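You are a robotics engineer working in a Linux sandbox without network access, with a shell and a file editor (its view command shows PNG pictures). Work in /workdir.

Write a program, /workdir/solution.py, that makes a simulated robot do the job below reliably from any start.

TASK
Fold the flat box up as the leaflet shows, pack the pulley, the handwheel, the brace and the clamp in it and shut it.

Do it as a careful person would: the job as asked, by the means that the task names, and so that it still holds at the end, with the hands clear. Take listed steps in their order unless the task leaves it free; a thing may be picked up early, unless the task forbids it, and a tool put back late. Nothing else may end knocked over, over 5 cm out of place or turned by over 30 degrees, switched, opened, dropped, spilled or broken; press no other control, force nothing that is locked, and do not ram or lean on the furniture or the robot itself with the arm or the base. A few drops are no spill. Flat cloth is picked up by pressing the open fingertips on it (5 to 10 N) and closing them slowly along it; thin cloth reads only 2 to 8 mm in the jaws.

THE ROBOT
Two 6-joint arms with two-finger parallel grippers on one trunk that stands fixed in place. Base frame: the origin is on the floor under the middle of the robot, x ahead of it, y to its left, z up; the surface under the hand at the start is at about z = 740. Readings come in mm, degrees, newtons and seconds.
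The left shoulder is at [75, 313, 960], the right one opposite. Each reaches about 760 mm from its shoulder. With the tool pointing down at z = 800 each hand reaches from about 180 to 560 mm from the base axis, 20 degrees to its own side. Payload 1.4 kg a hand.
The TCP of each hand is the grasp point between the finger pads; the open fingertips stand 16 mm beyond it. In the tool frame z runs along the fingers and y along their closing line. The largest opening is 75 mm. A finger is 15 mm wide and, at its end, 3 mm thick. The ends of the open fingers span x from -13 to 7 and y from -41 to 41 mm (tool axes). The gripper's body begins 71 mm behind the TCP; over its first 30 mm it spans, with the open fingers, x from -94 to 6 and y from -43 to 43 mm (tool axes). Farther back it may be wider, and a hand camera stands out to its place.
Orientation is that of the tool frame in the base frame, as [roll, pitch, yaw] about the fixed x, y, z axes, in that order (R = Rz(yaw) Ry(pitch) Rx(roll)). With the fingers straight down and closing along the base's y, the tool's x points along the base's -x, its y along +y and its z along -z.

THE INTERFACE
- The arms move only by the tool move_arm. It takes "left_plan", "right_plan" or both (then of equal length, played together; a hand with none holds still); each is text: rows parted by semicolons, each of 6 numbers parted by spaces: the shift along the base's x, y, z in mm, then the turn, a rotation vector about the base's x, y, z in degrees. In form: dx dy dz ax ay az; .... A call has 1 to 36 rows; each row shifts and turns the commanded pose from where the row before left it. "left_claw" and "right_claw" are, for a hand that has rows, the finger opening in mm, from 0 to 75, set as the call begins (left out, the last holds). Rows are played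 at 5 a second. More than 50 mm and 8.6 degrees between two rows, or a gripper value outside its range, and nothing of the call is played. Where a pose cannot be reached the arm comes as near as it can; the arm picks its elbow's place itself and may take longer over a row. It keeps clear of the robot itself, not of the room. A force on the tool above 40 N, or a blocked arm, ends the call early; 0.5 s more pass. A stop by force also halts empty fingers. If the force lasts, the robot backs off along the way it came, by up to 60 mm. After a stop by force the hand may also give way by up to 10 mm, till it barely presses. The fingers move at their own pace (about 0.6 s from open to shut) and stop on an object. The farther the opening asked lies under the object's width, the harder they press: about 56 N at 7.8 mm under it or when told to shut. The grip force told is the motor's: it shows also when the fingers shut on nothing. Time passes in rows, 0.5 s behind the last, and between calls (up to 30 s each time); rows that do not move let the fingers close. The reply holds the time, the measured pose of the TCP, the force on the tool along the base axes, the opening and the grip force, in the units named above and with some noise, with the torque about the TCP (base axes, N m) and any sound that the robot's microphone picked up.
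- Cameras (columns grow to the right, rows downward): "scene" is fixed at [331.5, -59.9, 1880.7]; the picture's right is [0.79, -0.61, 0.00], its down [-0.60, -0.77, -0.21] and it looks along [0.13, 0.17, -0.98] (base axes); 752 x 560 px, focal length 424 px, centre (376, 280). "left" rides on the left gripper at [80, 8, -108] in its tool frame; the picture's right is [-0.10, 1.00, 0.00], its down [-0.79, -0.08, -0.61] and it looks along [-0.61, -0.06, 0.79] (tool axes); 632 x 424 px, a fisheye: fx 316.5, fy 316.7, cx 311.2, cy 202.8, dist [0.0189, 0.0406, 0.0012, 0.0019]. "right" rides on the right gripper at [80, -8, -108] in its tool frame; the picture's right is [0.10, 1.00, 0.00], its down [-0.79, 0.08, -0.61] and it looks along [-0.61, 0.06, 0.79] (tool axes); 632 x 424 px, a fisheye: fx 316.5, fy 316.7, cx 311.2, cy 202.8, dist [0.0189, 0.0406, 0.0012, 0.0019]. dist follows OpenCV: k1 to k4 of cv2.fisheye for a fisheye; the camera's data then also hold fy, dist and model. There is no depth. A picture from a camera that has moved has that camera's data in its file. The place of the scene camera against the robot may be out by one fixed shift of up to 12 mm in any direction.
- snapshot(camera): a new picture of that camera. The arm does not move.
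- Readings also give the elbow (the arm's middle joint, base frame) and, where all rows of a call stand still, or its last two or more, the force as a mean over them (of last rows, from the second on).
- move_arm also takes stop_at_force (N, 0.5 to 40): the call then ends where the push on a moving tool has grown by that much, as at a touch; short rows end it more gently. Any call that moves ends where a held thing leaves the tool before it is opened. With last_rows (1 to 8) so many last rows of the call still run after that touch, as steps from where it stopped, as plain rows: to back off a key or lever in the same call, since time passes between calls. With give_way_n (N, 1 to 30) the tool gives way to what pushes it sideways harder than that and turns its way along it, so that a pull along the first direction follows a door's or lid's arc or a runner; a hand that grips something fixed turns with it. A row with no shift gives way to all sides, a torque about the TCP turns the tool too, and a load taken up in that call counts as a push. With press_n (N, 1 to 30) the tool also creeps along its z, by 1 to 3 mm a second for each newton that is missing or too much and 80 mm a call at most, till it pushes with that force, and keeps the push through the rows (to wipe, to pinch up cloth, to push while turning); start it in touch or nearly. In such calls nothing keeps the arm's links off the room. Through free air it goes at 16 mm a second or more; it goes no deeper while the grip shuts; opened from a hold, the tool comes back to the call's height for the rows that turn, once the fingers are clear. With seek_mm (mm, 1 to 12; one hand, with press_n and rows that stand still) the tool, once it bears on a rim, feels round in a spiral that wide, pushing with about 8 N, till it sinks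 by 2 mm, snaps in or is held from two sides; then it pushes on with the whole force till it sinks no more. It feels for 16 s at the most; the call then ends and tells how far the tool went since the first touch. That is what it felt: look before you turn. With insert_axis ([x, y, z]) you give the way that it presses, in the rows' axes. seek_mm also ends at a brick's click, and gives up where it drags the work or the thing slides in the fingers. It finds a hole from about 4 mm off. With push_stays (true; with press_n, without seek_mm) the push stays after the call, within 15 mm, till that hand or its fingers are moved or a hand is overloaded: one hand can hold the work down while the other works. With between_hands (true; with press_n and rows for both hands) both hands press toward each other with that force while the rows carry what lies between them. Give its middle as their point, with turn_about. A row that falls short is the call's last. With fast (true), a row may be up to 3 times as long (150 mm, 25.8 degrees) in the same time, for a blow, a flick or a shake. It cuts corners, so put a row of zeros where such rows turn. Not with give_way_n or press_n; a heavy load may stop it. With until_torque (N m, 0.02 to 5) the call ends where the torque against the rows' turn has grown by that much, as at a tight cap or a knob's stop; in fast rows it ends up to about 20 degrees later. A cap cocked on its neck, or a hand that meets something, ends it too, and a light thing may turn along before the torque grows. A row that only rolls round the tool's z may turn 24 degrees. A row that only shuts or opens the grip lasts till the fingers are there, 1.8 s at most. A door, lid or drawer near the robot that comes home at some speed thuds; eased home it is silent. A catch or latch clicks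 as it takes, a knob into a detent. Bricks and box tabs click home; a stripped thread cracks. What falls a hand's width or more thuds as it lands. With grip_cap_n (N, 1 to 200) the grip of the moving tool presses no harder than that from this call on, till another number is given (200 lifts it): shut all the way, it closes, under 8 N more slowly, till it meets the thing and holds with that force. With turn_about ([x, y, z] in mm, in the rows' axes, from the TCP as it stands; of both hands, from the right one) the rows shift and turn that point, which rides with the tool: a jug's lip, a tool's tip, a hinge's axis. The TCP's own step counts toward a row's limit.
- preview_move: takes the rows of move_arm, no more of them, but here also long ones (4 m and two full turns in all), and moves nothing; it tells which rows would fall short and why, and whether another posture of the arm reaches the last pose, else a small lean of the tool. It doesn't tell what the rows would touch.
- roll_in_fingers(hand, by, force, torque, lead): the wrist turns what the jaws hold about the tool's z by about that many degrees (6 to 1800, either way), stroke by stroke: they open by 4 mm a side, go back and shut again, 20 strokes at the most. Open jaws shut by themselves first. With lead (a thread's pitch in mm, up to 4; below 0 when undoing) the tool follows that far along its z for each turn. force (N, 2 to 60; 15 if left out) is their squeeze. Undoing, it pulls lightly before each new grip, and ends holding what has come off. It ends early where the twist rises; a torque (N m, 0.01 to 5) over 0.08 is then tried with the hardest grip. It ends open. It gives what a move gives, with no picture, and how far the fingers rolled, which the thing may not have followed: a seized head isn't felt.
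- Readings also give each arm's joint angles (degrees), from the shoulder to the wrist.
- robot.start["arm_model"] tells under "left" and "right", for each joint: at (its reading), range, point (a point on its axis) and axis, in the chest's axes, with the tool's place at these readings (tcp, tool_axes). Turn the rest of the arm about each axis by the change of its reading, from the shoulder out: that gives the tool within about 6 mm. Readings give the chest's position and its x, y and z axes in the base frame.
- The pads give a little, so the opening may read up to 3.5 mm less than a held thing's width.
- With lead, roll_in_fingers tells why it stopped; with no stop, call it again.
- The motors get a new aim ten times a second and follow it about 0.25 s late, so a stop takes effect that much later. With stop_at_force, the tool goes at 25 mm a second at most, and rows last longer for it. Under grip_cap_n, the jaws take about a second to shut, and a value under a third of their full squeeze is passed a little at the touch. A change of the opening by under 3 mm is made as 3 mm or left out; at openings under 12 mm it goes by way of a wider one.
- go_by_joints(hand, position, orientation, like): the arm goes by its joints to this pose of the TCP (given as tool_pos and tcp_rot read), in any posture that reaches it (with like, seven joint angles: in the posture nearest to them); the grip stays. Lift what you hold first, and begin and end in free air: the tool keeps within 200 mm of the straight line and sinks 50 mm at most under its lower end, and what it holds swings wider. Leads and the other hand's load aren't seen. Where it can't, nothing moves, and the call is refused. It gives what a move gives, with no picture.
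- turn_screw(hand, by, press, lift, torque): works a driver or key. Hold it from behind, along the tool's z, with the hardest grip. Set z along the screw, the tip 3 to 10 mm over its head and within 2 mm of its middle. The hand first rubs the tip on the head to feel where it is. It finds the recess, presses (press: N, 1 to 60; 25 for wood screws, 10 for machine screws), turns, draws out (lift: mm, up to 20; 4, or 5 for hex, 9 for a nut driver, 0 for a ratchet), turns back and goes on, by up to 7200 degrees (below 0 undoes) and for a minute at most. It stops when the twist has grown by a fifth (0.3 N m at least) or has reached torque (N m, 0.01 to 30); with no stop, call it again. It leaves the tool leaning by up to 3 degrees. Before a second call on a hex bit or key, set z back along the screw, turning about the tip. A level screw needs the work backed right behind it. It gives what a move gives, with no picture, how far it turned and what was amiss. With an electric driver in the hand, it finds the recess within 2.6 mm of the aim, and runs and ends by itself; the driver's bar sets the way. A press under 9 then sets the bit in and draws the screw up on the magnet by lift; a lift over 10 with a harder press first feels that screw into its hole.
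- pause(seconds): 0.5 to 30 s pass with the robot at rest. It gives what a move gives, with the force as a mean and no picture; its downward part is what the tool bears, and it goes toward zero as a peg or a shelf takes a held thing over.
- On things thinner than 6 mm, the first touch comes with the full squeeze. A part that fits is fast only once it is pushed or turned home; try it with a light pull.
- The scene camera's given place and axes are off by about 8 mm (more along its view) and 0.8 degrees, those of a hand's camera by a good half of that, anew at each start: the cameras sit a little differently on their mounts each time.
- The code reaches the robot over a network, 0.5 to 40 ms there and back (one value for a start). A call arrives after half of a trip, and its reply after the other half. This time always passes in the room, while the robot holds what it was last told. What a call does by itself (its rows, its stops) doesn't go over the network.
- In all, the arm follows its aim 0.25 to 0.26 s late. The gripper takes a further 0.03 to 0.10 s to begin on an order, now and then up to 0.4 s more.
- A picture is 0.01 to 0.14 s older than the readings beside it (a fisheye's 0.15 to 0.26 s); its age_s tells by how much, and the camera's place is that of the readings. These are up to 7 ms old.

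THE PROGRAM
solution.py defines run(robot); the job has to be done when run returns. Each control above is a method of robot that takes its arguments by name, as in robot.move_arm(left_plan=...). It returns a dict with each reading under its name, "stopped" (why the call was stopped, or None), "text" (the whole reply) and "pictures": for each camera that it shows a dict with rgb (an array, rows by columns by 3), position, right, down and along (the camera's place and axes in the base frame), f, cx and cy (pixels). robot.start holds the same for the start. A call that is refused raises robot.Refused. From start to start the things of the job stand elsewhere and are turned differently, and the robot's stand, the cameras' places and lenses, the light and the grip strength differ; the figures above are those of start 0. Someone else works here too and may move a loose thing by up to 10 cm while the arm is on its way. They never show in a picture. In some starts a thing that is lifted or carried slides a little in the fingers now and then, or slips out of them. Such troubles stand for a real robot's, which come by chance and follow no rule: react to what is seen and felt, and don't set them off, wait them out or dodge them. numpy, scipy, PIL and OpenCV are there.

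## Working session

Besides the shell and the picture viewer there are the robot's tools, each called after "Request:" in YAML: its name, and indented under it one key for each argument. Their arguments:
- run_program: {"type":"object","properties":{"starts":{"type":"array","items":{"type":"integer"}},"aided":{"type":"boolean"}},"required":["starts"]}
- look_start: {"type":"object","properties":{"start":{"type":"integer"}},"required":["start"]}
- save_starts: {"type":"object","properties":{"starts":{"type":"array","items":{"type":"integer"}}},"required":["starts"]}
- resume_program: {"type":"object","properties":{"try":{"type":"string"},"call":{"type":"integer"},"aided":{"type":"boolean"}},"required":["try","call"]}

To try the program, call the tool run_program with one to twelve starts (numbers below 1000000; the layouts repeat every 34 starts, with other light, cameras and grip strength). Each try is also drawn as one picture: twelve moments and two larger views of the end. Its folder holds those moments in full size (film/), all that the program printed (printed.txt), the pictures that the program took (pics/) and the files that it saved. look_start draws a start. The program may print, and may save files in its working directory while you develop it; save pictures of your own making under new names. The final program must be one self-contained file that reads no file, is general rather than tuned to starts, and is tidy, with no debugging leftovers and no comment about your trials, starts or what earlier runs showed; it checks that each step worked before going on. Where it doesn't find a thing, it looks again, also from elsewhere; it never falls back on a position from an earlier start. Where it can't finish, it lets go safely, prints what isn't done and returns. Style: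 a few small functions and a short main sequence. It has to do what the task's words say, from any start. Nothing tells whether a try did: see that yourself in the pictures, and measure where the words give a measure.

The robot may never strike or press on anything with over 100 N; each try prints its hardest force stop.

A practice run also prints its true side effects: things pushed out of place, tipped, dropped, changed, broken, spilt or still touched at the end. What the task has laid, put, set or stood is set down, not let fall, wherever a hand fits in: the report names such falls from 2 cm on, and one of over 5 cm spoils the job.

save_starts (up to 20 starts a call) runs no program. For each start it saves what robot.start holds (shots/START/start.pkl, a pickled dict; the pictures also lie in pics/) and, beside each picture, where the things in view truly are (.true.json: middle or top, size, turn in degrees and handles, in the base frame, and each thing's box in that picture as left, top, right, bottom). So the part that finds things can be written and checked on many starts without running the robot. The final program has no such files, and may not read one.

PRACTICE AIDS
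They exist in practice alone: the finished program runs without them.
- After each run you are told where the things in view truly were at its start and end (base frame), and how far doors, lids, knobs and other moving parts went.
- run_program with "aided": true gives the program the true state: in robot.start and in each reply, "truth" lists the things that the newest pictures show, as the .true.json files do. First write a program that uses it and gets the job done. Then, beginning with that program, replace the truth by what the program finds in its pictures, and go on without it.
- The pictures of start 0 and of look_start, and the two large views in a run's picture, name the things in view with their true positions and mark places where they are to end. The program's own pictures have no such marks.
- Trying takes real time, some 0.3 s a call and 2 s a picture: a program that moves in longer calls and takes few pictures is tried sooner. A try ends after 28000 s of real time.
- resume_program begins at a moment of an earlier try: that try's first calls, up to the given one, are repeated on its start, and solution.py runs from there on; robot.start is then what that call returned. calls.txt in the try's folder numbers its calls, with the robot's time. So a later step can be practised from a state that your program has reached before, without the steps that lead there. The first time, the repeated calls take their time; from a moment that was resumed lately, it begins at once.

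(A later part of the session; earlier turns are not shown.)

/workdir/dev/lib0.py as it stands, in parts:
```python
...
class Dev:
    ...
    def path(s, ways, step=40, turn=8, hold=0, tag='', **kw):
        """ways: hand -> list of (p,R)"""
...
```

View /workdir/view/ends.png

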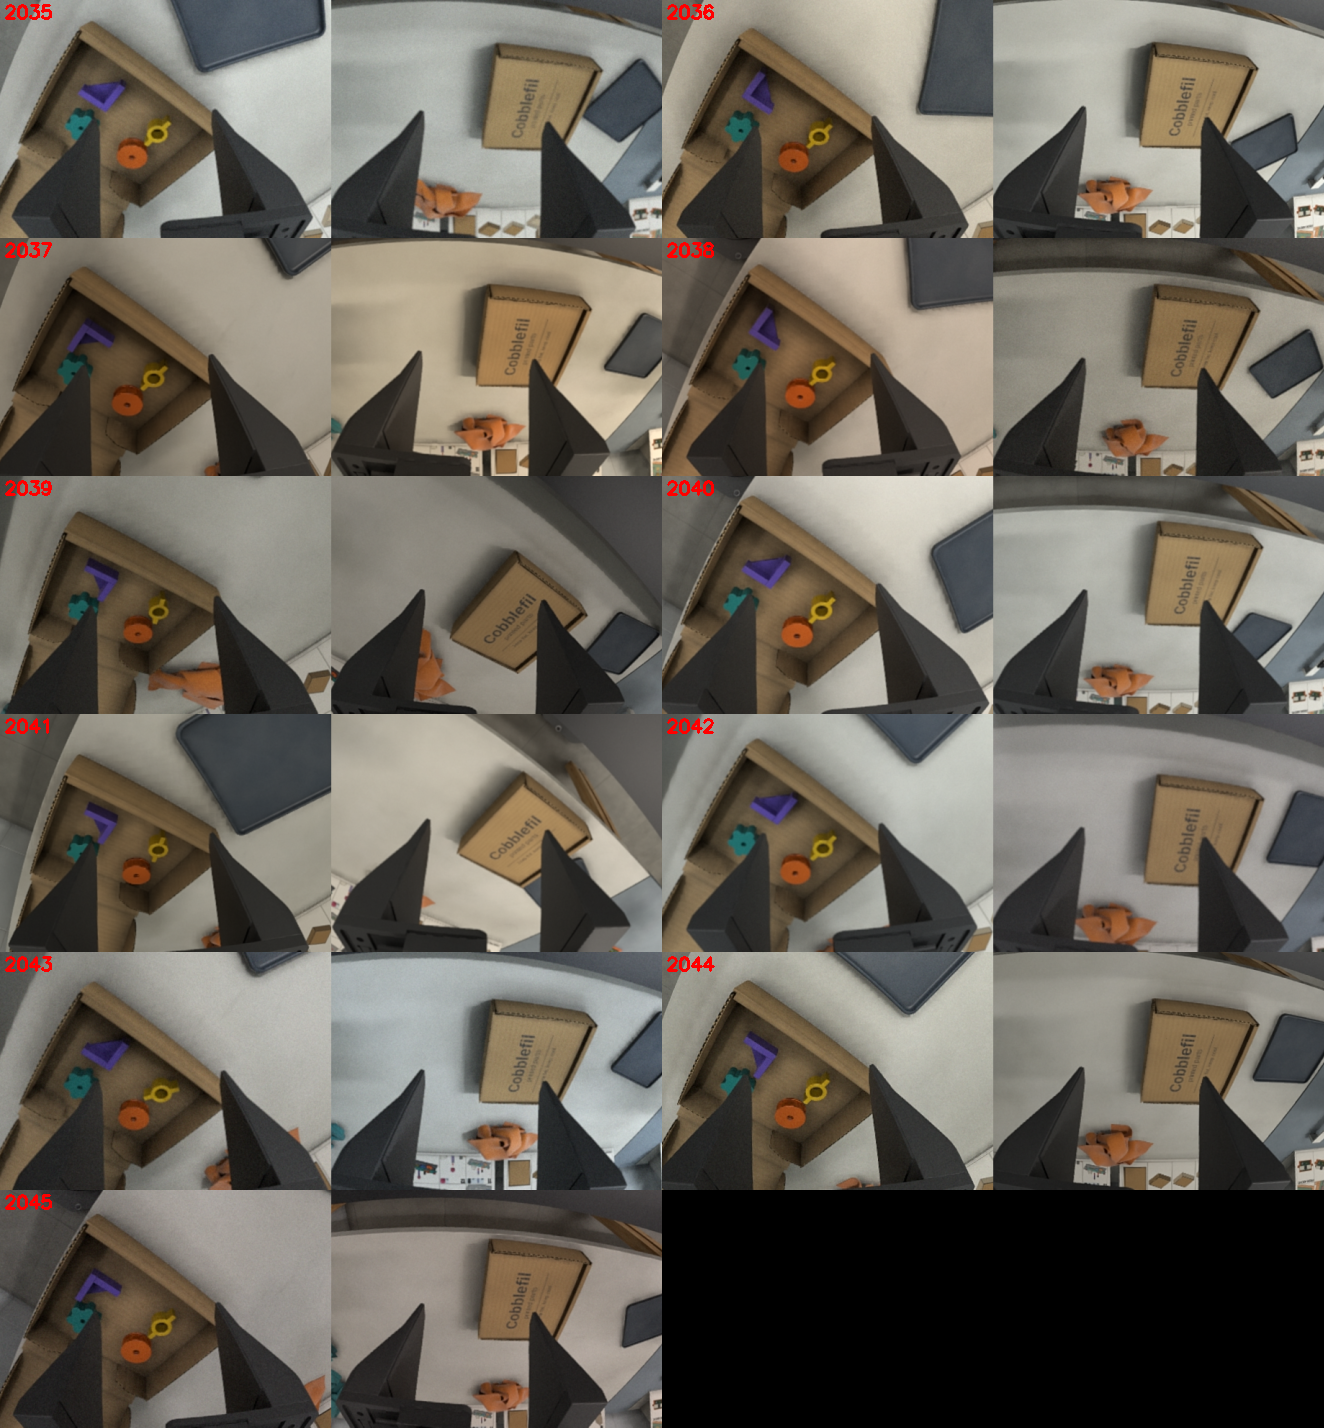

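View /workdir/view/firstlast.png

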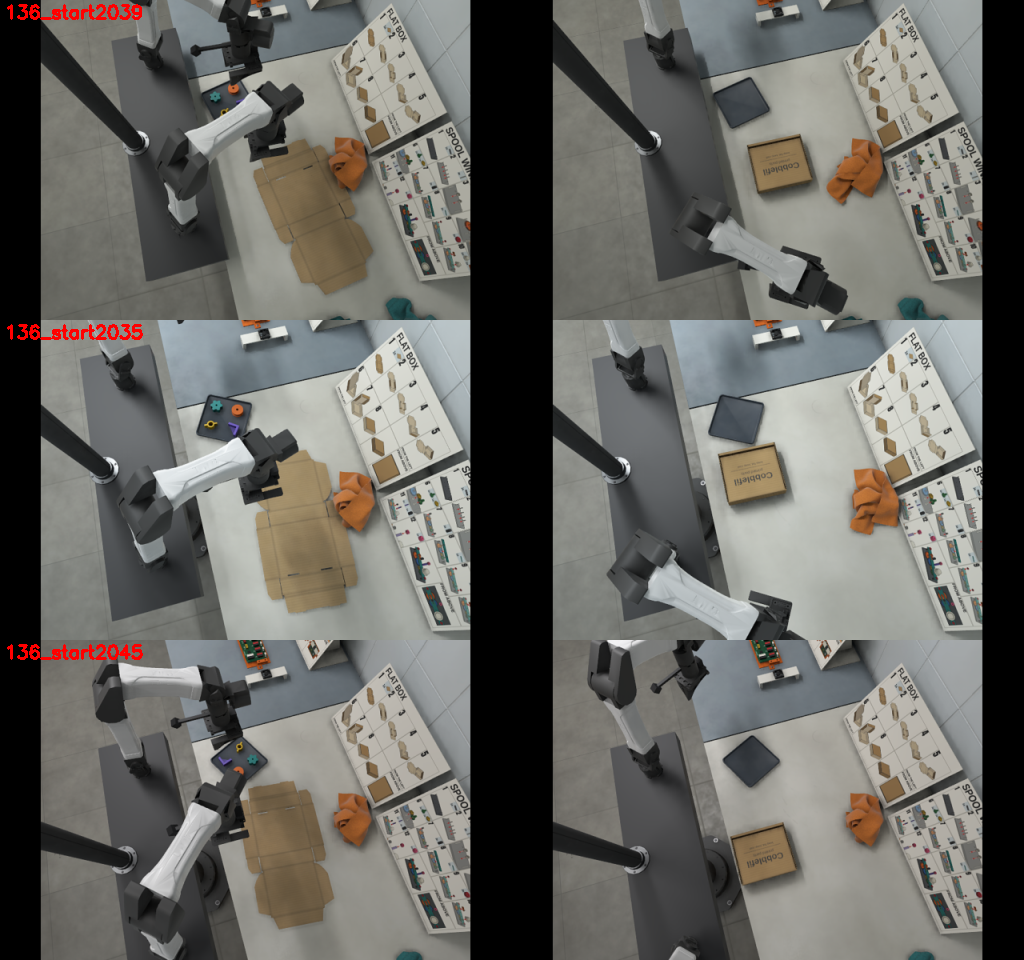

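```bash
cd /workdir && python3 - <<'E'
import cv2,glob,os,numpy as np
def pics(s): return sorted(glob.glob(f'runs/{s}/pics/*.png'), key=lambda p:int(os.path.basename(p).split('_')[0]))
rows=[]
for s in ('134_start2017','135_start2026','135_start2029','136_start2036'):
    ps=pics(s); names=[os.path.basename(p) for p in ps]
    sc=[i for i,n in enumerate(names) if 'scene' in n]
    print(s,[names[i] for i in sc])
    k=sc[-1]
    sel=ps[k-3:k+3]
    t=[cv2.resize(cv2.imread(p),(316,212),interpolation=cv2.INTER_AREA) for p in sel]
    for im,p in zip(t,sel): cv2.putText(im,s[-4:]+' '+os.path.basename(p)[:-4],(3,14),0,0.45,(0,0,255),1)
    rows.append(np.hstack(t))
cv2.imwrite('view/retries.png',np.vstack(rows))
E
```

```text
134_start2017 ['000_scene.png', '004_scene.png', '018_scene.png', '019_scene.png', '047_scene.png', '446_scene.png']
135_start2026 ['000_scene.png', '004_scene.png', '018_scene.png', '019_scene.png', '034_scene.png', '502_scene.png']
135_start2029 ['000_scene.png', '004_scene.png', '022_scene.png', '023_scene.png', '055_scene.png', '096_scene.png', '533_scene.png', '542_scene.png']
136_start2036 ['000_scene.png', '004_scene.png', '018_scene.png', '019_scene.png', '058_scene.png']
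```

View /workdir/view/retries.png

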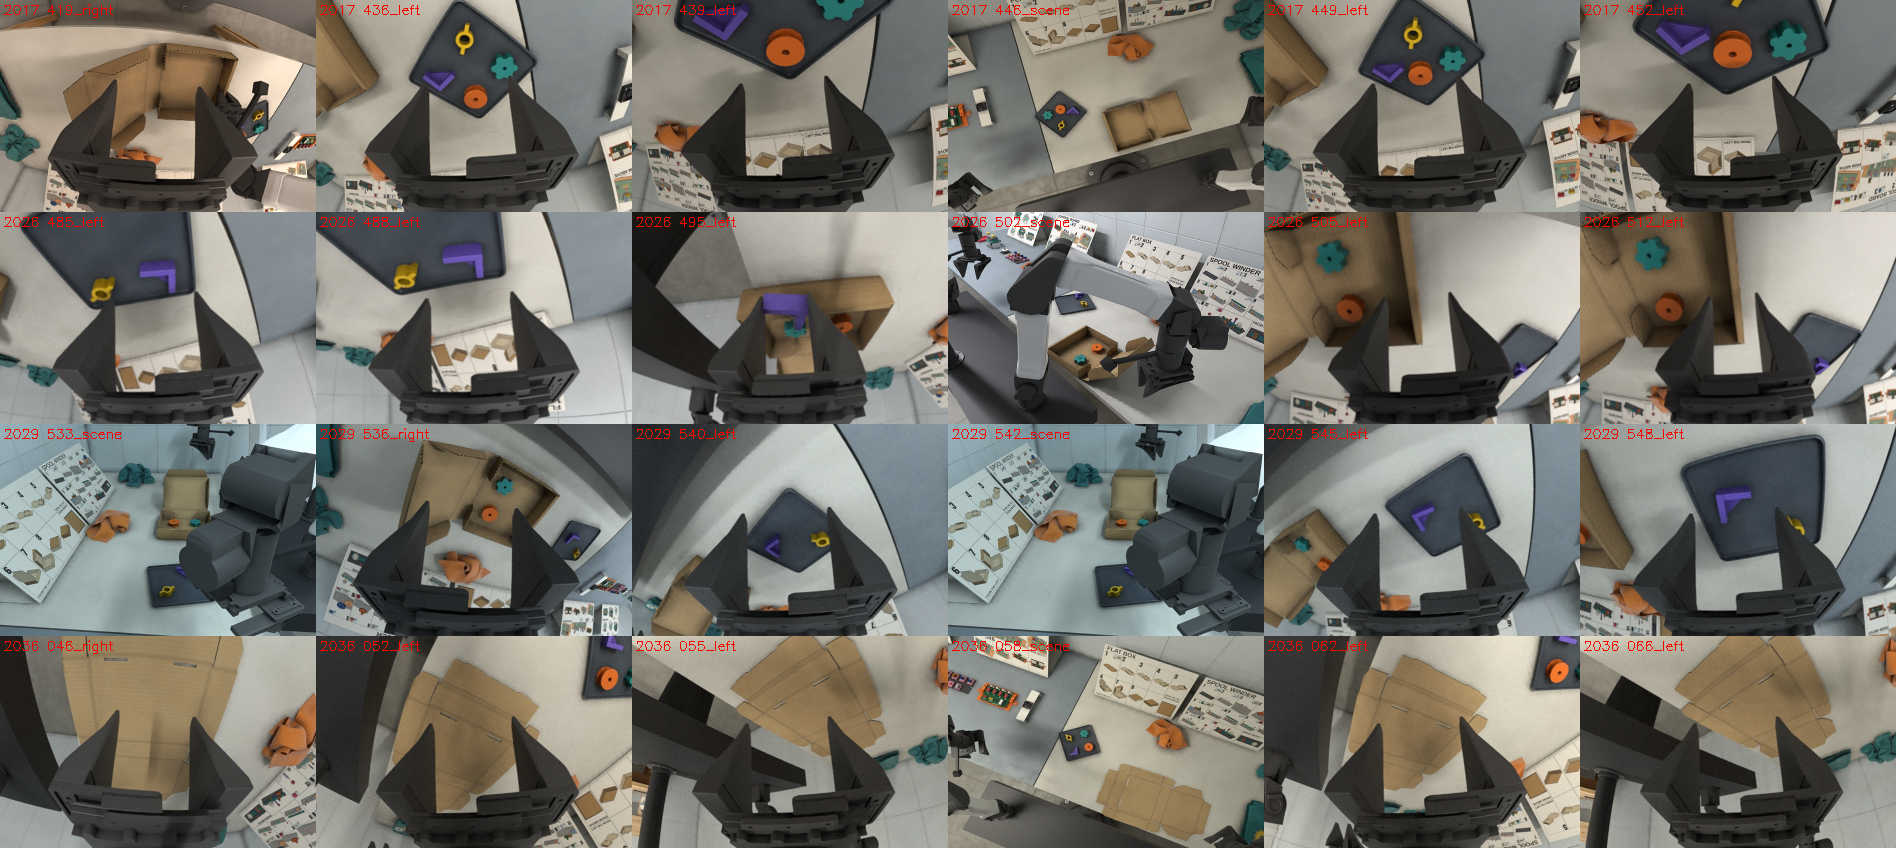

